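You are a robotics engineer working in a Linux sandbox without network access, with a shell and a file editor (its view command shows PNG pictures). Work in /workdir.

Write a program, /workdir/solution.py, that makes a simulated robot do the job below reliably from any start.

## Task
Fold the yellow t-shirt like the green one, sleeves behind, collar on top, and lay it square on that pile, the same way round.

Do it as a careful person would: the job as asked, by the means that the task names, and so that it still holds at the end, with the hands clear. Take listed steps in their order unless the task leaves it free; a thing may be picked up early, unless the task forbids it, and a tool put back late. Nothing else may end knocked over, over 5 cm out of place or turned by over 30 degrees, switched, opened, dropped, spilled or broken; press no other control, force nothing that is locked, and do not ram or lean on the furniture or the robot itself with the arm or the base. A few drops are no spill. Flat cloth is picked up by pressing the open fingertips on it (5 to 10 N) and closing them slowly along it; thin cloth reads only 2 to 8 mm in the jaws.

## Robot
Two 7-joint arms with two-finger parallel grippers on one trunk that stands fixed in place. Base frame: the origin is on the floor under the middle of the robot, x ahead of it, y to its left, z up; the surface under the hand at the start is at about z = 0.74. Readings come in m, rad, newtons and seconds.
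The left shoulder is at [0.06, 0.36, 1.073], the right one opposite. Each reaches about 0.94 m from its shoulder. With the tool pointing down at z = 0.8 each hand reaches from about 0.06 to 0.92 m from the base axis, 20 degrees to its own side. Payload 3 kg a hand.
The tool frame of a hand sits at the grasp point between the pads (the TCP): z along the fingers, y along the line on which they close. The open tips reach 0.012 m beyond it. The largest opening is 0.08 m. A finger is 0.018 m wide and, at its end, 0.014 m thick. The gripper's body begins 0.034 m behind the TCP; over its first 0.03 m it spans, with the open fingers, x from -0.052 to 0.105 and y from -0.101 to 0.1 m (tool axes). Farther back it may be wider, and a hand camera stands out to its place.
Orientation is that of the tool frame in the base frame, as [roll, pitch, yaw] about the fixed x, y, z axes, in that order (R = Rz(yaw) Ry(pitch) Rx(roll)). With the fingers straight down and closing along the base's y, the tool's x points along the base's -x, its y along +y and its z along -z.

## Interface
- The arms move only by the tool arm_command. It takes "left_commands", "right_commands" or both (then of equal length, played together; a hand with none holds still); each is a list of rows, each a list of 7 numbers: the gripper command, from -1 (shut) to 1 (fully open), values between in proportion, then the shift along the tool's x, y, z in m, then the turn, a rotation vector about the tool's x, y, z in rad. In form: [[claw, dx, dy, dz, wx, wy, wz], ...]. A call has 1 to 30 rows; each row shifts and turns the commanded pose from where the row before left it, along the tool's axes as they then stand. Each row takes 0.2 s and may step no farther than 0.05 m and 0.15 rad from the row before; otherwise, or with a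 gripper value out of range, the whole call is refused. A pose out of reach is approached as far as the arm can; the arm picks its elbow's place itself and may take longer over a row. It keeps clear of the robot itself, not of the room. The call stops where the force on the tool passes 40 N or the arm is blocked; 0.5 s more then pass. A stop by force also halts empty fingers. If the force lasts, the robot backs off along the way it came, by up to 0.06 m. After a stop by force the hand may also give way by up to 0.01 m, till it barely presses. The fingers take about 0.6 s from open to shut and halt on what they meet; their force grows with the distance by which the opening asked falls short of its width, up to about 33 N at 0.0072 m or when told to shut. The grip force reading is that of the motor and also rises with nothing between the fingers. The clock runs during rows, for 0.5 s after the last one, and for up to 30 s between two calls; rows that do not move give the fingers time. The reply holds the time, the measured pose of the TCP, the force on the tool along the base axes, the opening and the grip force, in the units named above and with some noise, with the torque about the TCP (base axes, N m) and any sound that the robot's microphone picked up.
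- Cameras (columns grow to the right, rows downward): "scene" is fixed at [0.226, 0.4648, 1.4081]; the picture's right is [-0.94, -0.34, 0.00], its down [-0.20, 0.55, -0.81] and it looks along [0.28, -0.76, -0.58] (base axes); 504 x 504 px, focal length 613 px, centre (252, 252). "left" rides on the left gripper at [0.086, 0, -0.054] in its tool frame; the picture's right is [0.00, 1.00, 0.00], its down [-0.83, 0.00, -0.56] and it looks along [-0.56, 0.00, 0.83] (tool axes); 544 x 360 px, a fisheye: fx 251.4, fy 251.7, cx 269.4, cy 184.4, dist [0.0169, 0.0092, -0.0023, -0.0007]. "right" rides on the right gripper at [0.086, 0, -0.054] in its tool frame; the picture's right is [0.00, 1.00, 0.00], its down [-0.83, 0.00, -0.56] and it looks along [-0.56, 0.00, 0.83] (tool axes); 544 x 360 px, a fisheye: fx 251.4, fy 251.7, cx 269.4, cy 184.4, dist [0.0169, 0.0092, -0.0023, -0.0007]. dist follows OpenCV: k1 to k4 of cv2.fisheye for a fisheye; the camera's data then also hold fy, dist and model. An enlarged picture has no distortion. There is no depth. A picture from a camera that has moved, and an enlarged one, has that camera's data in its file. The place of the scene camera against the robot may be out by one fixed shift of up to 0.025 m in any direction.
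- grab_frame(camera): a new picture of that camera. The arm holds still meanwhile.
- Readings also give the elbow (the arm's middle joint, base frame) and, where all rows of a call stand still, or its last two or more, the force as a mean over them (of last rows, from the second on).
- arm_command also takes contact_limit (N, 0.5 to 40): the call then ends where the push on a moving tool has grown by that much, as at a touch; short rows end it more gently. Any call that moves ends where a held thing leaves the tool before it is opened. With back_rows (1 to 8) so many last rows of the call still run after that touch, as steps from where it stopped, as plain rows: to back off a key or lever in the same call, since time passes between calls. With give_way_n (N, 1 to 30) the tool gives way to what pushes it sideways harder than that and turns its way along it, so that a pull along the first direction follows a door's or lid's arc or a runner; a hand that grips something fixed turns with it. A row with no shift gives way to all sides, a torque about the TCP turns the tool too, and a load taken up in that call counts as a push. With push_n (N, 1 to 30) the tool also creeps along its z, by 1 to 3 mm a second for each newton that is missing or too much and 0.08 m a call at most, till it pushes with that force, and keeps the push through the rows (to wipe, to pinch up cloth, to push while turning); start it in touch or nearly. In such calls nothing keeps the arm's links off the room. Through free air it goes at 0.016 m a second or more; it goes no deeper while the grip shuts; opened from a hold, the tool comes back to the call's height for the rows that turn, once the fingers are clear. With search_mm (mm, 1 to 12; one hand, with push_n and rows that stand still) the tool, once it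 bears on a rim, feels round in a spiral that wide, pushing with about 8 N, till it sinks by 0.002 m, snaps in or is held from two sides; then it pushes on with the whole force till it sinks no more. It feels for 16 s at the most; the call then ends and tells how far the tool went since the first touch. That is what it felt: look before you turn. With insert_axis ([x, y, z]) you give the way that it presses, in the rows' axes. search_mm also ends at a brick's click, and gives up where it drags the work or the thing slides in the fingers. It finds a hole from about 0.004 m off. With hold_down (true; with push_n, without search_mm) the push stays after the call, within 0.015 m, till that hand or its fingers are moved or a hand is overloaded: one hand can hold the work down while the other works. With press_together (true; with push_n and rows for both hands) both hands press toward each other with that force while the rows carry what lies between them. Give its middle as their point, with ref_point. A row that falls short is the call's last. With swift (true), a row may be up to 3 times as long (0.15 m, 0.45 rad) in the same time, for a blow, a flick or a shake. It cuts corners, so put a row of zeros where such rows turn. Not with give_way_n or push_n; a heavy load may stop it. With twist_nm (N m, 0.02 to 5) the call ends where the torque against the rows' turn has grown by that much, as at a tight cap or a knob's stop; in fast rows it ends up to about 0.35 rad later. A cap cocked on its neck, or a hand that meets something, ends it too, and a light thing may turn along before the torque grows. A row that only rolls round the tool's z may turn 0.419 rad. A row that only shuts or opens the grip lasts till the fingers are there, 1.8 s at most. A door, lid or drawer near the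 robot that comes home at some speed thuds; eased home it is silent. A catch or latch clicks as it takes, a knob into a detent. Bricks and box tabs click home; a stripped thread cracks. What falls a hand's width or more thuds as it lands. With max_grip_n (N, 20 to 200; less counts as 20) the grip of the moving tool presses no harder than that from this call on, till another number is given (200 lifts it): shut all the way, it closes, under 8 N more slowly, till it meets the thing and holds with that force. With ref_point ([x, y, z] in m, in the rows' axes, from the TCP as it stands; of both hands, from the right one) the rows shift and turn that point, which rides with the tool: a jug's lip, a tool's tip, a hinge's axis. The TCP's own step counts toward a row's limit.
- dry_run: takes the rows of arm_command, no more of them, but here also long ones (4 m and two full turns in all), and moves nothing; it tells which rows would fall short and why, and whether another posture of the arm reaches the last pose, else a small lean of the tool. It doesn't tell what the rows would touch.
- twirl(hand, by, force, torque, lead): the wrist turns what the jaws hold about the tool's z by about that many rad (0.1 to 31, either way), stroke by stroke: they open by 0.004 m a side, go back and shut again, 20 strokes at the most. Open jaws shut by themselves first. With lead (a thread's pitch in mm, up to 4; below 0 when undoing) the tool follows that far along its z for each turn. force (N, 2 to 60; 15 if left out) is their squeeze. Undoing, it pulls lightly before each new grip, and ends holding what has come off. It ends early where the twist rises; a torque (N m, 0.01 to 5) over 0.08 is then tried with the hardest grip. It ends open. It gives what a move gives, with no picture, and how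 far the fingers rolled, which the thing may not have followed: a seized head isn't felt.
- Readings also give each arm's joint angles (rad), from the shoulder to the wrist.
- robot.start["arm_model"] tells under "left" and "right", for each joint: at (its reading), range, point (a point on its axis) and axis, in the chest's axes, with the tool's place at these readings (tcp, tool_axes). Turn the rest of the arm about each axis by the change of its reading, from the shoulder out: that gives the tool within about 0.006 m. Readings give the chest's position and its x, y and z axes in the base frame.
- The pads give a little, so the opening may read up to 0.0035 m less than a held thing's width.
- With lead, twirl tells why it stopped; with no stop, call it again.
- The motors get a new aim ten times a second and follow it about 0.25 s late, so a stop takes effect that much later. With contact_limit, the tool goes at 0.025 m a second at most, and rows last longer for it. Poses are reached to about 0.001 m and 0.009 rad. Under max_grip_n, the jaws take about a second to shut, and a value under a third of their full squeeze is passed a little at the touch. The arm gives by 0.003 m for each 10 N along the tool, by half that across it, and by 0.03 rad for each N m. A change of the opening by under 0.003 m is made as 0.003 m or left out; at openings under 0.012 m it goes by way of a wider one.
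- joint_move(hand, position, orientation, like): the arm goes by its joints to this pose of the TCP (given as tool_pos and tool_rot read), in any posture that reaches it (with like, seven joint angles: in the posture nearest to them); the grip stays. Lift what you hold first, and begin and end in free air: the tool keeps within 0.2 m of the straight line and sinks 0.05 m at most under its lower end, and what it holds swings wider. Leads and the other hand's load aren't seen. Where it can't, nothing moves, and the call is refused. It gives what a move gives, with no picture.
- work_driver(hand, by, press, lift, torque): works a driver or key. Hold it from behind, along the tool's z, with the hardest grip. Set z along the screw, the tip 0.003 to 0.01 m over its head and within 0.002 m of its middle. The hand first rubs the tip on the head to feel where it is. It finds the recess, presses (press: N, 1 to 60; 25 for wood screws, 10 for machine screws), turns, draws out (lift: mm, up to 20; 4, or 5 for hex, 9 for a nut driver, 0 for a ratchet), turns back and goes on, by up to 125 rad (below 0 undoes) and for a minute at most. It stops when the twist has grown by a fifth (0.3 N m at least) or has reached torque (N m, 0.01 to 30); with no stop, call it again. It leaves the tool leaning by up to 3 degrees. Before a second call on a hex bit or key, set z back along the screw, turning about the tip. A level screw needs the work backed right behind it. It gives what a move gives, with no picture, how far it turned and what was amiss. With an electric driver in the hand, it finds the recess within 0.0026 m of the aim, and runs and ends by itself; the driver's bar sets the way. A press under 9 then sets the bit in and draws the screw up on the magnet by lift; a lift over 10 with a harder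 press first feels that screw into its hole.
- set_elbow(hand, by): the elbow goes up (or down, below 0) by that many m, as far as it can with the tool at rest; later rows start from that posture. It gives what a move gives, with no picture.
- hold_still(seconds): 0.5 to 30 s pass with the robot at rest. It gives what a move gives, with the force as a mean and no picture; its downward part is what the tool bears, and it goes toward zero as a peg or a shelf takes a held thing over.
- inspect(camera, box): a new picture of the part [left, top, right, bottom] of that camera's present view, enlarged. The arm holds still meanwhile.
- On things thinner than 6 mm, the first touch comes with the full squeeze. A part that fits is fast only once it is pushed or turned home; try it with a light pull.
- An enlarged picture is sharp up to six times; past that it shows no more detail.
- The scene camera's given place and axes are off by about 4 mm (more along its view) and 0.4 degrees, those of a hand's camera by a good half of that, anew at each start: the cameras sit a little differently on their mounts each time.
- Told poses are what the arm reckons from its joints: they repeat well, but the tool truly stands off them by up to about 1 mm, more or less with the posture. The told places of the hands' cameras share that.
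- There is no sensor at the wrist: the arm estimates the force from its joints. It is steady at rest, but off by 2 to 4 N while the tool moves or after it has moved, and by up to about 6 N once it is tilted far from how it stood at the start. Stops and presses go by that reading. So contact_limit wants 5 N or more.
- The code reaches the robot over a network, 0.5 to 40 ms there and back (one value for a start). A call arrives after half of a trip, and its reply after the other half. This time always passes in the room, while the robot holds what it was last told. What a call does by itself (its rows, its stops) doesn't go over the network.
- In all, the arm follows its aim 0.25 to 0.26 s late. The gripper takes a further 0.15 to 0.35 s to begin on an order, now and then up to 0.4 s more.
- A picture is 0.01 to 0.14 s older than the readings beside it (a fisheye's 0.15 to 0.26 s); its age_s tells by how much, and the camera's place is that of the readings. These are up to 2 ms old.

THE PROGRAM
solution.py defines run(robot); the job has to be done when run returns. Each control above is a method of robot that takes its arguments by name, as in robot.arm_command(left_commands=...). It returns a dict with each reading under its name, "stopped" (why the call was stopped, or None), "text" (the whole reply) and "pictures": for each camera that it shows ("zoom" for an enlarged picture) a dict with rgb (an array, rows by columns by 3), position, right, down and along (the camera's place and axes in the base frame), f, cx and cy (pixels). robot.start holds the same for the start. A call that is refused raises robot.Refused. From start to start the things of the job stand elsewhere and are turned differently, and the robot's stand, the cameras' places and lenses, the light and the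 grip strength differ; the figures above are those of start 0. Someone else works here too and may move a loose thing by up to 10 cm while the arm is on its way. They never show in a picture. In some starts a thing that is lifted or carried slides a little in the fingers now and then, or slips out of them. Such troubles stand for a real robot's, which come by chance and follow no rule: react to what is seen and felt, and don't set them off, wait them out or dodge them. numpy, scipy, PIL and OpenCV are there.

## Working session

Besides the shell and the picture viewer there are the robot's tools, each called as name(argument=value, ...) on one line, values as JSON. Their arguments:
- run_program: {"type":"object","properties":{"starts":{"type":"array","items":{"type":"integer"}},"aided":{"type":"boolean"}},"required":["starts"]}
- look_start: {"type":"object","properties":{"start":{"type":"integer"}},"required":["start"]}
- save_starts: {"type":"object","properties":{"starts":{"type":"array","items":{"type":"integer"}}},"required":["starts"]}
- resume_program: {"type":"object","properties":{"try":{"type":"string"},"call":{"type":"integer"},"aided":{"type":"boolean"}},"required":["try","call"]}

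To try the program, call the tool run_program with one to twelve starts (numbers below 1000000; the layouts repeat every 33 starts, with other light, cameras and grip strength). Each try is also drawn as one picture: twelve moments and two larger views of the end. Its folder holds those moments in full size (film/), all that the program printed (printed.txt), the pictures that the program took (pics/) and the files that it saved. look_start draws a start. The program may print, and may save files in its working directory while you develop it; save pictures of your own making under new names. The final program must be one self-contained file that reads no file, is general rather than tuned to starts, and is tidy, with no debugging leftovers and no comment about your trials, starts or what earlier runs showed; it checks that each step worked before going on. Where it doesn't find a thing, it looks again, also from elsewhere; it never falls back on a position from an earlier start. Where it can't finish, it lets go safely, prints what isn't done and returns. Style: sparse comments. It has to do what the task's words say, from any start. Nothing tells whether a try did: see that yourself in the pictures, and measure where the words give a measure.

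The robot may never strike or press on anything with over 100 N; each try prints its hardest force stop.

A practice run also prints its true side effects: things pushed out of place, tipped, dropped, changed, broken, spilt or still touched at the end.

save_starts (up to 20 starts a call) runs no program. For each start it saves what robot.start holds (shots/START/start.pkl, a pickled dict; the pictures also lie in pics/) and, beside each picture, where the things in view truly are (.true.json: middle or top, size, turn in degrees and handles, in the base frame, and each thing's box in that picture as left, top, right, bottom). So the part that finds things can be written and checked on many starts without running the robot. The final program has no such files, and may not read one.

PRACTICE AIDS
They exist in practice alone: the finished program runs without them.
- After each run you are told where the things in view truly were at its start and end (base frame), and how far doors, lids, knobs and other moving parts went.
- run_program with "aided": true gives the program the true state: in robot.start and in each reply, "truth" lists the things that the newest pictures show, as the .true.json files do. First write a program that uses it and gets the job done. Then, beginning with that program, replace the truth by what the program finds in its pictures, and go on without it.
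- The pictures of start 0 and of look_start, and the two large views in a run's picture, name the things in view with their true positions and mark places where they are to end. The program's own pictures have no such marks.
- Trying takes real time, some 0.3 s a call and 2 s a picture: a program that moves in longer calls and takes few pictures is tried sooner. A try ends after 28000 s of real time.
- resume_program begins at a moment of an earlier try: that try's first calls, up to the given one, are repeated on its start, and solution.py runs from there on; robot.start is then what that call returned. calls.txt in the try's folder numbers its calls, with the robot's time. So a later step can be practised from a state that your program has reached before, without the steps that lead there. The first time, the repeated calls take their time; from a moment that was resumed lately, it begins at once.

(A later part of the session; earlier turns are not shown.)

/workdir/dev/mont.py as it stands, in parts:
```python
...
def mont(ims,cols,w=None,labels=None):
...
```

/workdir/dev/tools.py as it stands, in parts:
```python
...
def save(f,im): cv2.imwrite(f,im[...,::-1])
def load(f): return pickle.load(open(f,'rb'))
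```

run_program(starts=[4,6,9,25,28,5,11,16], aided=true)

```text
start 4: the program ran to its end; ended at 73 s after 42 calls; force stops 0; side effects: none; picture: runs/005_start4/film.png
truly, at the start (base frame, m): yellow t-shirt middle [0.592, -0.043, 0.77], its own corners (two of the hem, then the upper outer ends) [[0.556, -0.036, 0.741], [0.558, 0.023, 0.742], [0.544, -0.017, 0.763], [0.626, -0.038, 0.741]], the middle of its top edge [0.617, 0.025, 0.743], 21% lying open; folded green t-shirt middle [0.534, -0.328, 0.771], turned -87.0 degrees; folded blue t-shirt middle [0.545, -0.323, 0.75], turned -90.0 degrees
truly, at the end (base frame, m): yellow t-shirt middle [0.573, 0.238, 0.765], its own corners (two of the hem, then the upper outer ends) [[0.555, 0.24, 0.742], [0.538, 0.272, 0.742], [0.614, 0.273, 0.741], [0.613, 0.176, 0.741]], the middle of its top edge [0.652, 0.204, 0.742], 24% lying open; folded green t-shirt middle [0.534, -0.328, 0.771], turned -87.0 degrees; folded blue t-shirt middle [0.545, -0.323, 0.75], turned -90.0 degrees
 0.176, 0.741]] neck [0.652, 0.204, 0.742] open 0.24
   !! miss 0.109 None ['right hand out of reach, approached as far as the arm can: row 6 (row 6: the arm would meet the other arm; short by 0.02 m and 0.017 rad)', 'stops so far: 1']
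   !! miss 0.165 None ['right hand out of reach, approached as far as the arm can: row 1 (row 1: the arm would meet the other arm; short by 0.007 m and 0.0 rad)', 'stops so far: 1']
pinch near t=62.8 wall=395 stop=None | l [0.554 0.239 0.91 ] F[-1.9, 2.4, -0.2] w0.06 g0.1 | r [0.55  0.141 0.902] F[0.4, -4.9, -1.0] w0.06 g0.1 el [ 0.31 -0.24  1.25]
    truth [[0.555, 0.24, 0.742], [0.538, 0.272, 0.742], [0.614, 0.273, 0.741], [0.613, 0.176, 0.741]] neck [0.652, 0.204, 0.742] open 0.24
pinch shut t=65.7 wall=398 stop=None | l [0.553 0.239 0.892] F[-1.4, 3.7, 0.8] w0.0 g23.8 | r [0.549 0.141 0.883] F[0.2, -3.6, -0.7] w0.0 g24.4 el [ 0.31 -0.24  1.24]
    truth [[0.555, 0.24, 0.742], [0.538, 0.272, 0.742], [0.614, 0.273, 0.741], [0.613, 0.176, 0.741]] neck [0.652, 0.204, 0.742] open 0.24
gap 0.036784386352461514
   !! miss 0.306 None ['right hand out of reach, approached as far as the arm can: row 2 (row 2: the arm would meet the other arm; short by 0.03 m and 0.0 rad)', 'stops so far: 1']
hung t=66.6 wall=400 stop=None | l [0.551 0.24  0.988] F[-3.6, 7.6, -11.5] w0.0 g24.5 | r [0.552 0.141 0.959] F[2.2, -6.3, 9.5] w0.0 g23.8 el [ 0.29 -0.25  1.28]
    truth [[0.555, 0.24, 0.742], [0.538, 0.272, 0.742], [0.614, 0.273, 0.741], [0.613, 0.176, 0.741]] neck [0.652, 0.204, 0.742] open 0.24
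   !! miss 0.372 None ['left hand out of reach, approached as far as the arm can: row 1 (row 1: the arm would meet the other arm; short by 0.039 m and 0.07 rad)', 'stops so far: 1']
spread t=67.3 wall=402 stop=None | l [0.549 0.236 0.995] F[-4.1, 3.9, 0.7] w0.0 g23.5 | r [0.524 0.134 0.987] F[0.9, -4.1, -0.8] w0.0 g23.7 el [ 0.27 -0.26  1.3 ]
    truth [[0.555, 0.24, 0.742], [0.538, 0.272, 0.742], [0.614, 0.273, 0.741], [0.613, 0.176, 0.741]] neck [0.652, 0.204, 0.742] open 0.24
   !! miss 0.017 None ['left hand out of reach, approached as far as the arm can: row 6 (row 6: the arm is stretched; short by 0.016 m and 0.087 rad)', 'stops so far: 1']
free t=72.7 wall=407 stop=None | l [0.633 0.117 1.223] F[-2.8, 0.0, -0.6] w0.0799 g0.1 | r [ 0.425 -0.359  1.104] F[-1.6, 1.2, 0.8] w0.0799 g0.0 el [-0.05 -0.31  1.38]
    truth [[0.555, 0.24, 0.742], [0.538, 0.272, 0.742], [0.614, 0.273, 0.741], [0.613, 0.176, 0.741]] neck [0.652, 0.204, 0.742] open 0.24

start 6: the program ran to its end; ended at 80 s after 43 calls; force stops 2, the hardest at 51 N; side effects: pump scrap was pushed out of place; pressed on wallx- with the arm or base; picture: runs/005_start6/film.png
truly, at the start (base frame, m): yellow t-shirt middle [0.543, -0.094, 0.77], its own corners (two of the hem, then the upper outer ends) [[0.508, -0.083, 0.741], [0.516, -0.025, 0.742], [0.498, -0.063, 0.763], [0.577, -0.093, 0.741]], the middle of its top edge [0.575, -0.029, 0.743], 21% lying open; folded green t-shirt middle [0.519, -0.364, 0.771], turned -79.0 degrees; folded blue t-shirt middle [0.53, -0.352, 0.75], turned -82.0 degrees; scrap tray middle [0.768, 0.525, 0.751], turned -90.0 degrees
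truly, at the end (base frame, m): yellow t-shirt middle [0.644, 0.057, 0.76], its own corners (two of the hem, then the upper outer ends) [[0.533, 0.055, 0.742], [0.61, 0.085, 0.758], [0.544, 0.082, 0.746], [0.573, 0.021, 0.741]], the middle of its top edge [0.605, 0.115, 0.743], 23% lying open; folded green t-shirt middle [0.519, -0.364, 0.771], turned -79.0 degrees; folded blue t-shirt middle [0.53, -0.352, 0.75], turned -82.0 degrees
4] F[0.0, 1.9, -0.1] w0.0598 g0.1 | r [ 0.533 -0.01   0.878] F[2.2, -5.1, -3.8] w0.0598 g0.0 el [ 0.24 -0.27  1.33]
    truth [[0.533, 0.055, 0.742], [0.61, 0.085, 0.758], [0.544, 0.082, 0.746], [0.573, 0.021, 0.741]] neck [0.605, 0.115, 0.743] open 0.23
pinch shut t=71.7 wall=371 stop=None | l [0.628 0.09  0.889] F[-1.0, -1.3, 3.7] w0.0 g31.7 | r [ 0.533 -0.011  0.865] F[-1.5, -3.7, -1.4] w0.0 g31.5 el [ 0.24 -0.27  1.33]
    truth [[0.533, 0.055, 0.742], [0.61, 0.085, 0.758], [0.544, 0.082, 0.746], [0.573, 0.021, 0.741]] neck [0.605, 0.115, 0.743] open 0.23
gap 0.05016829086044635
   !! miss 0.167 None ['left hand out of reach, approached as far as the arm can: row 5 (row 5: the arm would meet the other arm; short by 0.004 m and 0.0 rad)', 'hardest press of base, trunk or arm so far: 351 N', 'stops so far: 4, the hardest at 51 N']
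hung t=73.4 wall=374 stop=None | l [0.519 0.118 1.104] F[6.9, 21.7, 7.3] w0.0 g31.8 | r [0.466 0.031 1.088] F[-7.6, -24.1, -6.4] w0.0 g32.4 el [ 0.13 -0.3   1.39]
    truth [[0.533, 0.055, 0.742], [0.61, 0.085, 0.758], [0.544, 0.082, 0.746], [0.573, 0.021, 0.741]] neck [0.605, 0.115, 0.743] open 0.23
   !! miss 0.483 stopped in row 2 (left hand): the arm was blocked (hand on the other arm); the commanded pose is now the measured one ['left hand out of reach, approached as far as the arm can: row 1 (row 1: the arm would meet the other arm; short by 0.012 m and 0.0 rad)', 'right hand out of reach, approached as far as the arm can: row 1 (row 1: the arm would meet the other arm; short by 0.01 m and 0.07 rad)', 'hardest press of base, trunk or arm so far: 351 N', 'stops so far: 5, the hardest at 51 N', 'stopped in row 2 (left hand): the arm was blocked (hand on the other arm); the commanded pose is now the measured one']
spread t=74.1 wall=376 stop=stopped in row 2 (left hand): the arm was blocked (hand on the other arm); the commanded pose is now the measured one | l [0.519 0.118 1.105] F[-1.1, 1.5, 2.6] w0.0 g31.7 | r [0.466 0.031 1.089] F[-2.2, -3.7, 0.9] w0.0 g32.2 el [ 0.13 -0.3   1.39]
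    truth [[0.533, 0.055, 0.742], [0.61, 0.085, 0.758], [0.544, 0.082, 0.746], [0.573, 0.021, 0.741]] neck [0.605, 0.115, 0.743] open 0.23
free t=79.5 wall=381 stop=None | l [0.628 0.111 1.233] F[-1.4, -1.5, 1.3] w0.0801 g0.0 | r [ 0.42  -0.36   1.102] F[-0.2, -3.2, -0.4] w0.0801 g0.1 el [-0.05 -0.39  1.38]
    truth [[0.533, 0.055, 0.742], [0.61, 0.085, 0.758], [0.544, 0.082, 0.746], [0.573, 0.021, 0.741]] neck [0.605, 0.115, 0.743] open 0.23

start 9: the program ran to its end; ended at 70 s after 42 calls; force stops 3, the hardest at 53 N; side effects: none; picture: runs/005_start9/film.png
truly, at the start (base frame, m): yellow t-shirt middle [0.53, -0.094, 0.77], its own corners (two of the hem, then the upper outer ends) [[0.495, -0.084, 0.741], [0.502, -0.025, 0.742], [0.485, -0.063, 0.763], [0.565, -0.092, 0.741]], the middle of its top edge [0.561, -0.029, 0.743], 21% lying open; folded green t-shirt middle [0.543, -0.357, 0.771], turned -117.0 degrees; folded blue t-shirt middle [0.552, -0.353, 0.75], turned -119.0 degrees
truly, at the end (base frame, m): yellow t-shirt middle [0.53, -0.094, 0.77], its own corners (two of the hem, then the upper outer ends) [[0.495, -0.084, 0.741], [0.502, -0.025, 0.742], [0.485, -0.063, 0.763], [0.565, -0.092, 0.741]], the middle of its top edge [0.561, -0.029, 0.743], 21% lying open; folded green t-shirt middle [0.543, -0.357, 0.771], turned -117.0 degrees; folded blue t-shirt middle [0.552, -0.353, 0.75], turned -119.0 degrees
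n the tool passed its limit at 42 N (the readings are from after the stop) (hand on the other arm); the commanded pose is now the measured one | l [ 0.544 -0.01   0.921] F[-0.3, -0.3, -1.2] w0.0599 g0.0 | r [ 0.477 -0.128  0.895] F[0.6, 1.3, -0.2] w0.0599 g0.0 el [ 0.16 -0.31  1.38]
    truth [[0.495, -0.084, 0.741], [0.502, -0.025, 0.742], [0.485, -0.063, 0.763], [0.565, -0.092, 0.741]] neck [0.561, -0.029, 0.743] open 0.21
pinch shut t=64.0 wall=91 stop=None | l [ 0.543 -0.008  0.899] F[-0.7, -0.2, 0.9] w0.0 g16.6 | r [ 0.478 -0.127  0.87 ] F[0.6, 0.6, 0.1] w0.0 g16.4 el [ 0.18 -0.3   1.37]
    truth [[0.495, -0.084, 0.741], [0.502, -0.025, 0.742], [0.485, -0.063, 0.763], [0.565, -0.092, 0.741]] neck [0.561, -0.029, 0.743] open 0.21
gap 0.021765294005805885
   !! miss 0.202 None ['right hand out of reach, approached as far as the arm can: row 5 (row 5: the arm would meet the other arm; short by 0.065 m and 0.017 rad)', 'stops so far: 6, the hardest at 53 N']
hung t=65.7 wall=95 stop=None | l [0.456 0.069 1.132] F[0.8, 0.0, 0.1] w0.0 g16.3 | r [ 0.444 -0.033  1.073] F[-0.2, 0.6, -0.6] w0.0 g16.5 el [ 0.09 -0.33  1.4 ]
    truth [[0.495, -0.084, 0.741], [0.502, -0.025, 0.742], [0.485, -0.063, 0.763], [0.565, -0.092, 0.741]] neck [0.561, -0.029, 0.743] open 0.21
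   !! miss 0.532 None ['right hand out of reach, approached as far as the arm can: row 1 (row 1: the arm would meet the other arm; short by 0.01 m and 0.0 rad)', 'stops so far: 6, the hardest at 53 N']
spread t=66.5 wall=97 stop=None | l [0.444 0.083 1.14 ] F[3.3, 4.9, 1.9] w0.0 g17.0 | r [ 0.436 -0.011  1.089] F[-0.3, -6.8, -2.1] w0.0 g17.1 el [ 0.08 -0.33  1.4 ]
    truth [[0.495, -0.084, 0.741], [0.502, -0.025, 0.742], [0.485, -0.063, 0.763], [0.565, -0.092, 0.741]] neck [0.561, -0.029, 0.743] open 0.21
   !! miss 0.041 None ['right hand out of reach, approached as far as the arm can: row 3 (row 3: the arm would meet the other arm; short by 0.011 m and 0.0 rad)', 'stops so far: 6, the hardest at 53 N']
   !! miss 0.017 None ['left hand out of reach, approached as far as the arm can: row 5 (row 5: the arm is stretched; short by 0.015 m and 0.105 rad)', 'stops so far: 6, the hardest at 53 N']
free t=70.0 wall=101 stop=None | l [0.623 0.104 1.238] F[0.2, 0.2, 0.7] w0.0799 g0.0 | r [ 0.418 -0.36   1.107] F[1.2, 1.0, -0.9] w0.0799 g0.0 el [-0.05 -0.41  1.37]
    truth [[0.495, -0.084, 0.741], [0.502, -0.025, 0.742], [0.485, -0.063, 0.763], [0.565, -0.092, 0.741]] neck [0.561, -0.029, 0.743] open 0.21

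start 25: the program ran to its end; ended at 110 s after 42 calls; force stops 0; side effects: none; picture: runs/005_start25/film.png
truly, at the start (base frame, m): yellow t-shirt middle [0.604, -0.041, 0.77], its own corners (two of the hem, then the upper outer ends) [[0.567, -0.044, 0.741], [0.553, 0.013, 0.742], [0.55, -0.029, 0.763], [0.635, -0.027, 0.741]], the middle of its top edge [0.609, 0.031, 0.743], 21% lying open; folded green t-shirt middle [0.519, -0.384, 0.771], turned -96.0 degrees; folded blue t-shirt middle [0.529, -0.387, 0.75], turned -99.0 degrees; scrap tray middle [0.768, 0.525, 0.751], turned -90.0 degrees
truly, at the end (base frame, m): yellow t-shirt middle [0.658, 0.129, 0.75], its own corners (two of the hem, then the upper outer ends) [[0.634, 0.248, 0.742], [0.785, 0.286, 0.762], [0.451, 0.215, 0.746], [0.802, -0.06, 0.751]], the middle of its top edge [0.564, -0.014, 0.742], 58% lying open; folded green t-shirt middle [0.519, -0.384, 0.771], turned -96.0 degrees; folded blue t-shirt middle [0.529, -0.387, 0.75], turned -99.0 degrees
 el [-0.05 -0.33  1.38]
    truth [[0.634, 0.248, 0.742], [0.785, 0.286, 0.762], [0.451, 0.215, 0.746], [0.802, -0.06, 0.751]] neck [0.564, -0.014, 0.742] open 0.58
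   !! miss 0.15 None ['right hand out of reach, approached as far as the arm can: row 6 (row 6: the arm would meet the other arm; short by 0.056 m and 0.052 rad)']
   !! miss 0.152 None ['left hand out of reach, approached as far as the arm can: row 3 (row 3: the arm would meet the other arm; short by 0.007 m and 0.017 rad)', 'right hand out of reach, approached as far as the arm can: row 3 (row 3: the arm would meet the other arm; short by 0.04 m and 0.035 rad)']
pinch near t=94.6 wall=648 stop=None | l [0.769 0.257 0.864] F[-1.1, -0.8, 1.3] w0.0596 g0.1 | r [0.617 0.152 0.886] F[0.6, 0.0, 0.5] w0.0599 g0.1 el [ 0.31 -0.2   1.2 ]
    truth [[0.634, 0.248, 0.742], [0.785, 0.286, 0.762], [0.451, 0.215, 0.746], [0.802, -0.06, 0.751]] neck [0.564, -0.014, 0.742] open 0.58
pinch shut t=97.3 wall=650 stop=None | l [0.768 0.257 0.852] F[-2.5, -2.0, 0.5] w0.0 g25.2 | r [0.618 0.151 0.872] F[0.4, 0.3, 1.3] w0.0 g27.9 el [ 0.31 -0.2   1.2 ]
    truth [[0.634, 0.248, 0.742], [0.785, 0.286, 0.762], [0.451, 0.215, 0.746], [0.802, -0.06, 0.751]] neck [0.564, -0.014, 0.742] open 0.58
gap 0.13293090722951345
hung t=100.4 wall=654 stop=None | l [0.398 0.178 1.219] F[-3.2, -0.4, 1.2] w0.0 g25.6 | r [0.399 0.043 1.22 ] F[-0.2, 1.3, -0.4] w0.0 g27.7 el [ 0.08 -0.31  1.4 ]
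    truth [[0.634, 0.248, 0.742], [0.785, 0.286, 0.762], [0.451, 0.215, 0.746], [0.802, -0.06, 0.751]] neck [0.564, -0.014, 0.742] open 0.58
   !! miss 0.078 None ['right hand out of reach, approached as far as the arm can: row 14 (row 14: the arm is stretched; short by 0.017 m and 0.0 rad)']
spread t=104.2 wall=657 stop=None | l [0.77  0.176 0.799] F[-2.4, -1.9, -0.1] w0.0 g25.6 | r [0.756 0.043 0.81 ] F[1.0, 0.6, -0.2] w0.0 g28.3 el [ 0.34 -0.2   1.04]
    truth [[0.634, 0.248, 0.742], [0.785, 0.286, 0.762], [0.451, 0.215, 0.746], [0.802, -0.06, 0.751]] neck [0.564, -0.014, 0.742] open 0.58
   !! miss 0.038 None ['left hand out of reach, approached as far as the arm can: row 6 (row 6: the arm is stretched; short by 0.037 m and 0.157 rad)']
free t=109.9 wall=663 stop=None | l [0.651 0.118 1.202] F[-0.1, -0.4, 0.8] w0.0799 g0.2 | r [ 0.419 -0.36   1.099] F[0.9, 2.3, 0.7] w0.0799 g0.1 el [-0.06 -0.35  1.38]
    truth [[0.634, 0.248, 0.742], [0.785, 0.286, 0.762], [0.451, 0.215, 0.746], [0.802, -0.06, 0.751]] neck [0.564, -0.014, 0.742] open 0.58

start 28: the program ran to its end; ended at 112 s after 42 calls; force stops 0; side effects: none; picture: runs/005_start28/film.png
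truly, at the start (base frame, m): yellow t-shirt middle [0.607, -0.063, 0.77], its own corners (two of the hem, then the upper outer ends) [[0.578, -0.04, 0.742], [0.607, 0.011, 0.742], [0.576, -0.017, 0.763], [0.639, -0.074, 0.741]], the middle of its top edge [0.66, -0.014, 0.743], 21% lying open; folded green t-shirt middle [0.613, -0.334, 0.771], turned -114.0 degrees; folded blue t-shirt middle [0.622, -0.33, 0.75], turned -116.0 degrees
truly, at the end (base frame, m): yellow t-shirt middle [0.648, 0.099, 0.749], its own corners (two of the hem, then the upper outer ends) [[0.666, 0.036, 0.741], [0.843, -0.055, 0.756], [0.789, 0.265, 0.747], [0.441, 0.074, 0.741]], the middle of its top edge [0.576, 0.254, 0.742], 63% lying open; folded green t-shirt middle [0.613, -0.334, 0.771], turned -114.0 degrees; folded blue t-shirt middle [0.622, -0.33, 0.75], turned -116.0 degrees
is now the measured one ['left hand out of reach, approached as far as the arm can: row 12 (row 12: the arm would meet the other arm; short by 0.018 m and 0.017 rad)', 'hardest press of base, trunk or arm so far: 48 N', 'stops so far: 3', 'stopped in row 13 (left hand): the arm was blocked (arm near the other arm); the commanded pose is now the measured one']
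pinch near t=94.8 wall=613 stop=stopped in row 13 (left hand): the arm was blocked (arm near the other arm); the commanded pose is now the measured one | l [0.683 0.044 0.855] F[0.0, 2.2, -1.1] w0.0599 g0.0 | r [ 0.77  -0.086  0.838] F[1.0, 1.1, -0.7] w0.0599 g0.0 el [ 0.37 -0.32  1.16]
    truth [[0.666, 0.036, 0.741], [0.843, -0.055, 0.756], [0.789, 0.265, 0.747], [0.441, 0.074, 0.741]] neck [0.576, 0.254, 0.742] open 0.63
pinch shut t=97.7 wall=616 stop=None | l [0.682 0.041 0.847] F[-0.6, 1.3, 2.7] w0.0 g23.8 | r [ 0.77  -0.087  0.828] F[0.6, -0.2, 1.8] w0.0 g23.2 el [ 0.38 -0.32  1.15]
    truth [[0.666, 0.036, 0.741], [0.843, -0.055, 0.756], [0.789, 0.265, 0.747], [0.441, 0.074, 0.741]] neck [0.576, 0.254, 0.742] open 0.63
gap 0.155440003702013
hung t=101.0 wall=619 stop=None | l [0.399 0.188 1.219] F[0.7, 0.2, 0.0] w0.0 g24.0 | r [0.399 0.032 1.219] F[1.0, -0.1, 0.4] w0.0 g23.8 el [ 0.03 -0.27  1.39]
    truth [[0.666, 0.036, 0.741], [0.843, -0.055, 0.756], [0.789, 0.265, 0.747], [0.441, 0.074, 0.741]] neck [0.576, 0.254, 0.742] open 0.63
   !! miss 0.071 None ['right hand out of reach, approached as far as the arm can: row 14 (row 14: the arm is stretched; short by 0.01 m and 0.0 rad)', 'hardest press of base, trunk or arm so far: 48 N', 'stops so far: 3']
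spread t=106.7 wall=627 stop=None | l [0.77  0.187 0.8  ] F[0.0, 1.3, 0.7] w0.0 g23.6 | r [0.762 0.033 0.806] F[1.2, 0.9, 2.1] w0.0 g23.5 el [ 0.35 -0.2   1.05]
    truth [[0.666, 0.036, 0.741], [0.843, -0.055, 0.756], [0.789, 0.265, 0.747], [0.441, 0.074, 0.741]] neck [0.576, 0.254, 0.742] open 0.63
   !! miss 0.11 None ['left hand out of reach, approached as far as the arm can: row 5 (row 5: joint 1 at its end (1 is at the shoulder); short by 0.049 m and 0.209 rad)', 'hardest press of base, trunk or arm so far: 48 N', 'stops so far: 3']
free t=111.9 wall=633 stop=None | l [0.677 0.134 1.136] F[0.1, 2.7, 0.6] w0.0799 g0.1 | r [ 0.477 -0.294  1.067] F[1.5, -1.6, 0.8] w0.0799 g0.0 el [ 0.01 -0.27  1.38]
    truth [[0.666, 0.036, 0.741], [0.843, -0.055, 0.756], [0.789, 0.265, 0.747], [0.441, 0.074, 0.741]] neck [0.576, 0.254, 0.742] open 0.63

start 5: the program crashed; ended at 63 s after 33 calls; force stops 1, the hardest at 40 N; side effects: none; picture: runs/005_start5/film.png
truly, at the start (base frame, m): yellow t-shirt middle [0.526, -0.092, 0.77], its own corners (two of the hem, then the upper outer ends) [[0.489, -0.089, 0.741], [0.484, -0.031, 0.742], [0.475, -0.071, 0.763], [0.559, -0.083, 0.741]], the middle of its top edge [0.543, -0.022, 0.743], 21% lying open; folded green t-shirt middle [0.575, -0.316, 0.771], turned -74.0 degrees; folded blue t-shirt middle [0.585, -0.305, 0.75], turned -76.0 degrees
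truly, at the end (base frame, m): yellow t-shirt middle [0.546, 0.348, 0.765], its own corners (two of the hem, then the upper outer ends) [[0.509, 0.26, 0.748], [0.532, 0.328, 0.746], [0.506, 0.293, 0.741], [0.501, 0.292, 0.762]], the middle of its top edge [0.569, 0.297, 0.756], 20% lying open; folded green t-shirt middle [0.575, -0.316, 0.771], turned -74.0 degrees; folded blue t-shirt middle [0.585, -0.305, 0.75], turned -76.0 degrees
2 el [ 0.15 -0.26  1.37]
    truth [[0.509, 0.26, 0.748], [0.532, 0.328, 0.746], [0.506, 0.293, 0.741], [0.501, 0.292, 0.762]] neck [0.569, 0.297, 0.756] open 0.2
free t=62.7 wall=281 stop=None | l [0.628 0.117 1.234] F[-1.7, -0.6, 0.7] w0.0801 g0.0 | r [ 0.418 -0.361  1.101] F[0.6, 0.9, 0.3] w0.0801 g0.1 el [-0.05 -0.42  1.37]
    truth [[0.509, 0.26, 0.748], [0.532, 0.328, 0.746], [0.506, 0.293, 0.741], [0.501, 0.292, 0.762]] neck [0.569, 0.297, 0.756] open 0.2
solution.py:231: RuntimeWarning: Mean of empty slice.
  u = unit(tip - P[np.linalg.norm(P - tip, axis=1) < 0.05].mean(0))
  ret = um.true_divide(
  r = _umath_linalg.det(a, signature=signature)
Traceback (most recent call last):
  File "solution.py", line 308, in run
    gap = two(g, P, o[0], o[1])
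  File "solution.py", line 272, in two
    g.route([{h: ([*s[0], 0.9], s[1]) for h, s in spots.items()}], swift=True, step=0.1, spin=0.3)
    ~~~~~~~^^^^^^^^^^^^^^^^^^^^^^^^^^^^^^^^^^^^^^^^^^^^^^^^^^^^^^^^^^^^^^^^^^^^^^^^^^^^^^^^^^^^^^^
  File "solution.py", line 114, in route
    n = max(n, np.linalg.norm(goal[h][0] - at[h][0]) / leg.get("step", step), Rot.from_matrix(at[h][1].T @ goal[h][1]).magnitude() / spin)
                                                                              ~~~~~~~~~~~~~~~^^^^^^^^^^^^^^^^^^^^^^^^^
  File "scipy/spatial/transform/_rotation.pyx", line 1159, in scipy.spatial.transform._rotation.Rotation.from_matrix
numpy.linalg.LinAlgError: SVD did not converge

start 11: the program ran to its end; ended at 71 s after 42 calls; force stops 2, the hardest at 53 N; side effects: pump scrap was pushed out of place; picture: runs/005_start11/film.png
truly, at the start (base frame, m): yellow t-shirt middle [0.589, -0.033, 0.77], its own corners (two of the hem, then the upper outer ends) [[0.553, -0.025, 0.741], [0.555, 0.033, 0.742], [0.541, -0.006, 0.763], [0.623, -0.028, 0.741]], the middle of its top edge [0.615, 0.035, 0.743], 21% lying open; folded green t-shirt middle [0.544, -0.348, 0.771], turned -79.0 degrees; folded blue t-shirt middle [0.555, -0.336, 0.75], turned -82.0 degrees
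truly, at the end (base frame, m): yellow t-shirt middle [0.598, -0.034, 0.765], its own corners (two of the hem, then the upper outer ends) [[0.551, -0.029, 0.742], [0.556, 0.03, 0.742], [0.544, -0.009, 0.759], [0.624, -0.028, 0.741]], the middle of its top edge [0.616, 0.036, 0.742], 22% lying open; folded green t-shirt middle [0.544, -0.348, 0.771], turned -79.0 degrees; folded blue t-shirt middle [0.555, -0.336, 0.75], turned -82.0 degrees
rt by 0.023 m and 0.0 rad)', 'right hand out of reach, approached as far as the arm can: row 1 (row 1: the arm would meet the other arm; short by 0.005 m and 0.0 rad)', 'hardest press of base, trunk or arm so far: 44 N', 'stops so far: 4, the hardest at 53 N']
hung t=66.6 wall=130 stop=None | l [0.569 0.023 0.938] F[-3.7, 13.0, 6.9] w0.0 g16.7 | r [ 0.541 -0.069  0.933] F[4.2, -12.6, -6.3] w0.0 g16.7 el [ 0.19 -0.28  1.36]
    truth [[0.551, -0.029, 0.742], [0.556, 0.03, 0.742], [0.544, -0.009, 0.759], [0.624, -0.028, 0.741]] neck [0.616, 0.036, 0.742] open 0.22
   !! miss 0.358 stopped in row 1 (left hand): the arm was blocked (hand on the other arm); the commanded pose is now the measured one ['left hand out of reach, approached as far as the arm can: row 1 (row 1: the arm would meet the other arm; short by 0.034 m and 0.052 rad)', 'right hand out of reach, approached as far as the arm can: row 1 (row 1: the arm would meet the other arm; short by 0.034 m and 0.017 rad)', 'hardest press of base, trunk or arm so far: 44 N', 'stops so far: 5, the hardest at 53 N', 'stopped in row 1 (left hand): the arm was blocked (hand on the other arm); the commanded pose is now the measured one']
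spread t=67.2 wall=132 stop=stopped in row 1 (left hand): the arm was blocked (hand on the other arm); the commanded pose is now the measured one | l [0.568 0.022 0.939] F[0.8, 0.9, 0.2] w0.0 g16.8 | r [ 0.54  -0.07   0.933] F[-0.9, 1.0, 0.3] w0.0 g16.4 el [ 0.19 -0.28  1.36]
    truth [[0.551, -0.029, 0.742], [0.556, 0.03, 0.742], [0.544, -0.009, 0.759], [0.624, -0.028, 0.741]] neck [0.616, 0.036, 0.742] open 0.22
   !! miss 0.017 stopped in row 4 (right hand): the arm was blocked; the commanded pose is now the measured one ['left hand out of reach, approached as far as the arm can: row 4 (row 4: the arm is stretched; short by 0.017 m and 0.087 rad)', 'the right forearm leant on something, up to 18 N', 'hardest press of base, trunk or arm so far: 44 N', 'stops so far: 6, the hardest at 53 N', 'stopped in row 4 (right hand): the arm was blocked; the commanded pose is now the measured one']
free t=71.2 wall=136 stop=stopped in row 4 (right hand): the arm was blocked; the commanded pose is now the measured one | l [0.635 0.103 1.222] F[0.4, -0.2, 0.0] w0.08 g0.1 | r [ 0.426 -0.345  1.096] F[0.2, -0.6, -1.0] w0.08 g0.1 el [-0.04 -0.43  1.38]
    truth [[0.551, -0.029, 0.742], [0.556, 0.03, 0.742], [0.544, -0.009, 0.759], [0.624, -0.028, 0.741]] neck [0.616, 0.036, 0.742] open 0.22

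start 16: the program ran to its end; ended at 96 s after 42 calls; force stops 2, the hardest at 46 N; side effects: none; picture: runs/005_start16/film.png
truly, at the start (base frame, m): yellow t-shirt middle [0.552, -0.093, 0.77], its own corners (two of the hem, then the upper outer ends) [[0.517, -0.082, 0.741], [0.525, -0.024, 0.742], [0.507, -0.061, 0.763], [0.586, -0.092, 0.741]], the middle of its top edge [0.584, -0.029, 0.743], 21% lying open; folded green t-shirt middle [0.522, -0.296, 0.771], turned -105.0 degrees; folded blue t-shirt middle [0.531, -0.295, 0.75], turned -108.0 degrees
truly, at the end (base frame, m): yellow t-shirt middle [0.754, 0.14, 0.758], its own corners (two of the hem, then the upper outer ends) [[0.757, -0.079, 0.751], [0.636, 0.05, 0.746], [0.696, 0.253, 0.753], [0.691, 0.203, 0.744]], the middle of its top edge [0.741, 0.248, 0.75], 32% lying open; folded green t-shirt middle [0.522, -0.296, 0.771], turned -105.0 degrees; folded blue t-shirt middle [0.531, -0.295, 0.75], turned -108.0 degrees
assed its limit at 46 N (the readings are from after the stop) (hand on the other arm); the commanded pose is now the measured one ['stops so far: 2, the hardest at 46 N', 'stopped in row 4 (left hand): the force on the tool passed its limit at 46 N (the readings are from after the stop) (hand on the other arm); the commanded pose is now the measured one']
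pinch near t=80.2 wall=566 stop=stopped in row 4 (left hand): the force on the tool passed its limit at 46 N (the readings are from after the stop) (hand on the other arm); the commanded pose is now the measured one | l [0.669 0.076 0.832] F[-1.4, -1.5, 0.0] w0.0597 g0.2 | r [ 0.756 -0.075  0.826] F[-1.7, -0.3, 2.0] w0.0597 g0.1 el [ 0.36 -0.31  1.18]
    truth [[0.756, -0.079, 0.751], [0.635, 0.049, 0.746], [0.696, 0.252, 0.752], [0.691, 0.203, 0.744]] neck [0.74, 0.248, 0.749] open 0.32
pinch shut t=83.1 wall=568 stop=None | l [0.67  0.077 0.816] F[0.6, 1.1, -0.3] w0.0 g25.4 | r [ 0.758 -0.074  0.816] F[-0.5, -0.3, 1.3] w0.0 g22.9 el [ 0.37 -0.3   1.18]
    truth [[0.756, -0.079, 0.751], [0.635, 0.049, 0.746], [0.696, 0.252, 0.752], [0.691, 0.203, 0.744]] neck [0.74, 0.248, 0.749] open 0.32
gap 0.16628494752577344
hung t=86.2 wall=571 stop=None | l [0.4   0.194 1.22 ] F[-0.4, 0.3, -0.8] w0.0 g25.2 | r [0.4   0.028 1.221] F[-0.8, 0.5, 0.7] w0.0 g23.2 el [ 0.05 -0.3   1.39]
    truth [[0.756, -0.079, 0.751], [0.635, 0.049, 0.746], [0.696, 0.252, 0.752], [0.691, 0.203, 0.744]] neck [0.74, 0.248, 0.749] open 0.32
   !! miss 0.067 None ['right hand out of reach, approached as far as the arm can: row 14 (row 14: the arm is stretched; short by 0.006 m and 0.0 rad)', 'stops so far: 2, the hardest at 46 N']
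spread t=90.5 wall=582 stop=None | l [0.768 0.193 0.798] F[-0.1, -0.2, -0.5] w0.0 g25.1 | r [0.765 0.027 0.803] F[0.5, 1.3, 0.4] w0.0 g22.9 el [ 0.34 -0.2   1.03]
    truth [[0.757, -0.079, 0.751], [0.636, 0.051, 0.746], [0.696, 0.253, 0.753], [0.691, 0.203, 0.744]] neck [0.741, 0.248, 0.75] open 0.32
   !! miss 0.111 None ['left hand out of reach, approached as far as the arm can: row 5 (row 5: joint 1 at its end (1 is at the shoulder); short by 0.047 m and 0.192 rad)', 'stops so far: 2, the hardest at 46 N']
free t=95.5 wall=595 stop=None | l [0.678 0.137 1.137] F[-1.0, 0.7, -1.3] w0.08 g0.1 | r [ 0.478 -0.296  1.068] F[0.6, 1.2, -0.2] w0.08 g0.0 el [ 0.02 -0.29  1.39]
    truth [[0.757, -0.079, 0.751], [0.636, 0.05, 0.746], [0.696, 0.253, 0.753], [0.691, 0.203, 0.744]] neck [0.741, 0.248, 0.75] open 0.32
```

```bash
cd /workdir; ls runs
```

```text
003_start4
004_start25
004_start4
004_start6
004_start9
005_start11
005_start16
005_start25
005_start28
005_start4
005_start5
005_start6
005_start9
```

```bash
cd /workdir; for s in 6 9 4; do echo == $s; grep -v truth runs/005_start$s/printed.txt | head -14 | cut -c1-230; done; echo; grep -v truth runs/005_start25/printed.txt | head -22 | cut -c1-170;  python3 -c "
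from dev.tools import *
ims=[];lab=[]
for s in [25,28,16]:
    for f in sorted(glob.glob(f'runs/005_start{s}/v*z.pkl'))[1:5]:
        ims.append(load(f)['rgb'][::-1,::-1]); lab.append(f[9:])
save('dev/m1.png',mont(ims,4,480,lab))
"
```

```text
== 6
pinch near t=6.3 wall=8 stop=None | l [0.78  0.492 0.763] F[-0.6, -0.4, 1.2] w0.0598 g0.0 | r [ 0.42 -0.36  1.1 ] F[-0.9, -3.6, 0.4] w0.0801 g0.1 el [-0.05 -0.4   1.38]
pinch shut t=9.1 wall=11 stop=None | l [0.781 0.493 0.757] F[-1.9, -2.9, 4.3] w0.0024 g41.2 | r [ 0.42 -0.36  1.1 ] F[-0.2, -4.0, 0.5] w0.0801 g0.1 el [-0.05 -0.4   1.38]
laid t=16.5 wall=21 stop=None | l [0.529 0.352 0.773] F[-1.0, -0.4, 1.0] w0.0024 g41.3 | r [0.529 0.032 1.126] F[-0.1, -3.1, -2.2] w0.0801 g0.0 el [ 0.19 -0.26  1.35]
pinch near t=20.5 wall=36 stop=None | l [0.529 0.399 0.95 ] F[-0.1, -0.7, 1.4] w0.0595 g0.1 | r [ 0.548 -0.153  0.766] F[-1.2, -4.9, 16.0] w0.0598 g0.1 el [ 0.28 -0.28  1.3 ]
pinch shut t=24.9 wall=113 stop=None | l [0.529 0.399 0.95 ] F[-0.9, -1.6, 1.4] w0.0595 g0.0 | r [ 0.547 -0.153  0.767] F[-2.0, -2.2, 7.4] w0.0105 g38.9 el [ 0.28 -0.28  1.3 ]
   !! miss 0.577 None ['right hand out of reach, approached as far as the arm can: row 12 (row 12: the arm is stretched; short by 0.058 m and 0.035 rad)']
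laid t=28.6 wall=164 stop=None | l [0.42  0.421 1.099] F[-1.4, -2.2, 2.0] w0.0801 g0.0 | r [0.533 0.221 1.234] F[1.4, -5.0, -2.5] w0.0101 g38.4 el [ 0.23 -0.13  1.24]
   !! miss 1.149 None ['left hand out of reach, approached as far as the arm can: row 2 (row 2: the arm would meet the other arm; short by 0.073 m and 0.105 rad)']
   !! miss 1.179 None ['left hand out of reach, approached as far as the arm can: row 1 (row 1: the arm would meet the other arm; short by 0.045 m and 0.07 rad)']
pinch near t=32.3 wall=213 stop=None | l [0.481 0.316 1.081] F[-0.2, -1.8, 2.5] w0.0598 g0.1 | r [0.533 0.221 1.234] F[-0.5, -4.3, -2.3] w0.0101 g38.3 el [ 0.22 -0.14  1.24]
pinch shut t=35.1 wall=241 stop=None | l [0.481 0.316 1.074] F[-1.9, 0.0, 3.9] w0.0 g31.7 | r [0.533 0.221 1.234] F[-0.6, -4.1, -2.2] w0.0101 g38.0 el [ 0.22 -0.14  1.25]
gap 0.19332935628093315
   !! miss 0.281 None ['right hand out of reach, approached as far as the arm can: row 1 (row 1: the arm is stretched; short by 0.047 m and 0.0 rad)']
hung t=36.8 wall=259 stop=None | l [0.481 0.316 1.124] F[-0.2, -1.6, 0.4] w0.0 g31.4 | r [0.532 0.22  1.237] F[0.4, -3.2, -1.7] w0.0101 g37.7 el [ 0.23 -0.13  1.23]
== 9
pinch near t=7.9 wall=9 stop=None | l [0.685 0.482 0.767] F[0.1, -0.4, 0.5] w0.0599 g0.0 | r [ 0.42 -0.36  1.1 ] F[0.0, -0.9, -0.2] w0.0799 g0.0 el [-0.05 -0.41  1.38]
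pinch shut t=11.8 wall=14 stop=None | l [0.685 0.482 0.756] F[-0.3, 0.5, 7.1] w0.0029 g21.1 | r [ 0.42 -0.36  1.1 ] F[-0.6, -0.8, 0.2] w0.0799 g0.0 el [-0.05 -0.41  1.38]
   !! miss 0.398 stopped in row 4 (left hand): the held thing left the tool; the commanded pose is now the measured one ['stopped in row 4 (left hand): the held thing left the tool; the commanded pose is now the measured one']
laid t=13.4 wall=16 stop=stopped in row 4 (left hand): the held thing left the tool; the commanded pose is now the measured one | l [0.661 0.399 0.91 ] F[-0.7, -1.0, 1.0] w0.0 g14.9 | r [ 0.42 -0.42  1.1 ] F[0.3, 2.5, -0.2] w0.079
   !! miss 0.324 None ['right hand out of reach, approached as far as the arm can: row 8 (row 8: the arm is stretched; short by 0.027 m and 0.035 rad)']
   !! miss 0.376 None ['right hand out of reach, approached as far as the arm can: row 1 (row 1: the arm is stretched; short by 0.043 m and 0.052 rad)']
pinch near t=17.8 wall=23 stop=None | l [0.57  0.4   0.938] F[0.2, -0.3, -0.4] w0.0601 g0.0 | r [0.635 0.198 0.964] F[0.5, 0.2, -0.7] w0.0599 g0.0 el [ 0.29 -0.13  1.1 ]
pinch shut t=20.8 wall=25 stop=None | l [0.57  0.4   0.938] F[0.2, -0.3, -0.3] w0.0601 g0.0 | r [0.635 0.198 0.949] F[0.7, 1.9, -1.0] w0.0 g16.4 el [ 0.29 -0.13  1.08]
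   !! miss 0.405 None ['right hand out of reach, approached as far as the arm can: row 2 (row 2: the arm is stretched; short by 0.009 m and 0.0 rad)']
laid t=22.2 wall=28 stop=None | l [0.494 0.41  1.019] F[1.0, 0.1, 0.7] w0.0799 g0.0 | r [0.633 0.197 0.991] F[0.7, -1.2, 0.1] w0.0 g16.4 el [ 0.29 -0.14  1.13]
pinch near t=24.9 wall=33 stop=None | l [0.73  0.522 0.774] F[-4.3, -0.5, 27.1] w0.0607 g1.4 | r [0.632 0.196 0.991] F[1.1, 1.1, -0.4] w0.0 g16.6 el [ 0.29 -0.14  1.13]
pinch shut t=27.9 wall=37 stop=None | l [0.728 0.523 0.774] F[-0.3, 1.7, 5.9] w0.0 g16.4 | r [0.632 0.197 0.99 ] F[1.7, 0.6, 0.1] w0.0 g15.7 el [ 0.29 -0.14  1.13]
gap 0.403180369065757
   !! miss 0.48 None ['right hand out of reach, approached as far as the arm can: row 1 (row 1: the arm is stretched; short by 0.031 m and 0.0 rad)']
== 4
pinch near t=6.7 wall=11 stop=None | l [ 0.512 -0.027  0.765] F[-1.0, 2.2, -1.3] w0.06 g0.0 | r [ 0.42 -0.36  1.1 ] F[-1.4, -1.2, 0.8] w0.0799 g0.1 el [-0.05 -0.42  1.38]
pinch shut t=9.8 wall=36 stop=None | l [ 0.513 -0.028  0.755] F[-1.3, 1.9, 7.1] w0.007 g21.4 | r [ 0.42 -0.36  1.1 ] F[-0.4, 0.0, -0.8] w0.0799 g0.0 el [-0.05 -0.42  1.38]
laid t=16.5 wall=131 stop=None | l [0.531 0.351 0.771] F[-1.2, 1.5, -0.7] w0.0062 g20.4 | r [0.531 0.029 1.127] F[-0.1, -1.5, 1.3] w0.0799 g0.0 el [ 0.19 -0.26  1.35]
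pinch near t=21.7 wall=168 stop=None | l [0.531 0.401 0.95 ] F[-2.3, 0.9, -1.5] w0.0602 g0.0 | r [0.527 0.096 0.76 ] F[-0.8, -2.3, -1.0] w0.06 g0.0 el [ 0.28 -0.18  1.24]
pinch shut t=26.8 wall=222 stop=None | l [0.531 0.401 0.95 ] F[-2.6, 0.9, -1.3] w0.0602 g0.1 | r [0.527 0.097 0.757] F[-1.5, -0.7, 6.8] w0.0077 g29.8 el [ 0.28 -0.18  1.24]
   !! miss 0.568 None ['right hand out of reach, approached as far as the arm can: row 9 (row 9: the arm is stretched; short by 0.005 m and 0.0 rad)']
laid t=29.8 wall=260 stop=None | l [0.421 0.421 1.1  ] F[-2.0, -0.6, -1.5] w0.0799 g0.0 | r [0.529 0.236 1.21 ] F[1.6, -1.9, 0.6] w0.0072 g28.4 el [ 0.23 -0.12  1.22]
   !! miss 0.177 None ['left hand out of reach, approached as far as the arm can: row 2 (row 2: the arm would meet the other arm; short by 0.02 m and 0.0 rad)']
   !! miss 0.276 None ['left hand out of reach, approached as far as the arm can: row 1 (row 1: the arm would meet the other arm; short by 0.03 m and 0.0 rad)']
pinch near t=34.0 wall=302 stop=None | l [0.485 0.33  1.002] F[-1.2, 2.1, -1.4] w0.06 g0.1 | r [0.529 0.236 1.21 ] F[1.2, -0.9, -0.5] w0.0072 g27.6 el [ 0.23 -0.12  1.22]
pinch shut t=36.9 wall=328 stop=None | l [0.485 0.33  0.986] F[-1.3, -0.5, -0.2] w0.0 g23.8 | r [0.529 0.236 1.21 ] F[0.9, -0.9, -0.5] w0.0072 g27.8 el [ 0.23 -0.12  1.22]
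gap 0.24634944692448565
   !! miss 0.301 None ['left hand out of reach, approached as far as the arm can: row 1 (row 1: the arm would meet the other arm; short by 0.03 m and 0.0 rad)', 'right hand out of reach, approached as far as the arm can: row 1 (ro
hung t=37.9 wall=337 stop=None | l [0.484 0.329 1.007] F[-1.0, 0.2, -1.9] w0.0 g23.9 | r [0.529 0.235 1.212] F[1.4, -1.6, -0.1] w0.0072 g28.3 el [ 0.22 -0.13  1.24]

pinch near t=6.3 wall=16 stop=None | l [ 0.568 -0.114  0.766] F[-1.4, -0.2, 2.5] w0.0599 g0.5 | r [ 0.42 -0.36  1.1 ] F[0.0, 0.7, -0.3] w0.0799 g0.1 el [-0.05 -0.39  1.38
pinch shut t=14.5 wall=117 stop=None | l [ 0.569 -0.114  0.76 ] F[-1.4, -1.8, 7.4] w0.0078 g24.8 | r [ 0.42 -0.36  1.1 ] F[0.0, 0.1, 0.2] w0.0799 g0.1 el [-0.05 -0.4   1.
laid t=20.5 wall=191 stop=None | l [0.529 0.352 0.773] F[-2.6, -1.5, 3.1] w0.007 g21.8 | r [0.528 0.032 1.128] F[-1.4, -0.9, 1.7] w0.0799 g0.0 el [ 0.19 -0.26  1.36]
pinch near t=24.8 wall=228 stop=None | l [0.53  0.4   0.948] F[-1.9, -1.8, 0.0] w0.0596 g0.1 | r [0.61  0.22  0.759] F[0.0, 0.2, 0.5] w0.0599 g0.1 el [ 0.28 -0.13  1.01]
pinch shut t=36.6 wall=306 stop=None | l [0.529 0.4   0.949] F[-2.1, -1.7, 0.0] w0.0596 g0.0 | r [0.61  0.22  0.754] F[-0.2, 0.9, 6.7] w0.0303 g0.8 el [ 0.28 -0.13  1.01]
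   !! miss 0.527 None ['right hand out of reach, approached as far as the arm can: row 8 (row 8: the arm is stretched; short by 0.013 m and 0.017 rad)']
laid t=39.1 wall=316 stop=None | l [0.42 0.42 1.1 ] F[-3.0, -3.2, -0.1] w0.0795 g0.1 | r [0.555 0.247 1.143] F[0.6, 0.6, -0.5] w0.0 g24.5 el [ 0.24 -0.12  1.19]
pinch near t=42.2 wall=324 stop=None | l [0.421 0.358 0.761] F[-2.6, -1.3, 2.4] w0.0596 g0.1 | r [0.555 0.247 1.142] F[0.8, 1.0, 0.0] w0.0 g25.2 el [ 0.24 -0.12  1.2 ]
pinch shut t=45.1 wall=351 stop=None | l [0.422 0.358 0.76 ] F[-1.6, -1.4, 7.9] w0.0081 g22.2 | r [0.555 0.247 1.142] F[1.0, -0.3, -0.5] w0.0 g24.9 el [ 0.24 -0.12  1.19]
gap 0.4200378792442416
   !! miss 0.382 None ['right hand out of reach, approached as far as the arm can: row 1 (row 1: the arm is stretched; short by 0.045 m and 0.0 rad)']
hung t=46.5 wall=365 stop=None | l [0.422 0.358 0.808] F[-1.5, -1.4, 1.0] w0.0078 g21.8 | r [0.554 0.246 1.146] F[0.6, 1.1, 0.7] w0.0 g24.8 el [ 0.24 -0.12  1.19]
spread t=51.4 wall=416 stop=None | l [0.7   0.32  0.769] F[-5.2, -2.0, 5.9] w0.0074 g20.1 | r [ 0.7   -0.1    0.766] F[0.2, -0.2, 0.5] w0.0 g25.1 el [ 0.34 -0.26  1.21]
   !! miss 0.021 None ['left hand out of reach, approached as far as the arm can: row 6 (row 6: the arm is stretched; short by 0.022 m and 0.07 rad)']
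free t=56.5 wall=450 stop=None | l [0.641 0.12  1.218] F[-0.5, -1.0, 0.7] w0.0799 g0.1 | r [ 0.42  -0.359  1.101] F[0.4, 0.1, -0.2] w0.0799 g0.1 el [-0.05 -0.38  1.38]
pinch near t=62.2 wall=466 stop=None | l [0.739 0.268 0.761] F[-1.4, -1.2, 1.6] w0.0599 g0.0 | r [0.43  0.225 0.76 ] F[0.3, 0.9, 0.7] w0.0599 g0.0 el [ 0.27 -0.14  1.2 ]
pinch shut t=73.4 wall=553 stop=None | l [0.739 0.27  0.758] F[-2.5, -0.2, 7.0] w0.0048 g22.0 | r [0.431 0.226 0.753] F[0.4, 0.6, 7.3] w0.0044 g36.1 el [ 0.27 -0.14  1.2 
gap 0.3106753654056902
hung t=76.5 wall=579 stop=None | l [0.398 0.268 1.176] F[-2.5, -1.6, -0.5] w0.0048 g22.1 | r [ 0.401 -0.043  1.179] F[1.1, -0.1, -0.8] w0.0044 g36.0 el [ 0.02 -0.34  1.4 
spread t=80.2 wall=605 stop=None | l [0.778 0.266 0.764] F[-2.6, -1.3, 1.1] w0.0048 g21.7 | r [ 0.779 -0.045  0.762] F[0.5, 0.0, 0.3] w0.0044 g35.9 el [ 0.37 -0.25  1.09]
   !! miss 0.033 None ['left hand out of reach, approached as far as the arm can: row 6 (row 6: the arm is stretched; short by 0.033 m and 0.122 rad)']
free t=89.6 wall=640 stop=None | l [0.648 0.122 1.208] F[-1.6, -3.1, 1.0] w0.0795 g0.1 | r [ 0.42  -0.359  1.101] F[-0.6, 1.0, -0.8] w0.0799 g0.1 el [-0.05 -0.33  1.38]
```

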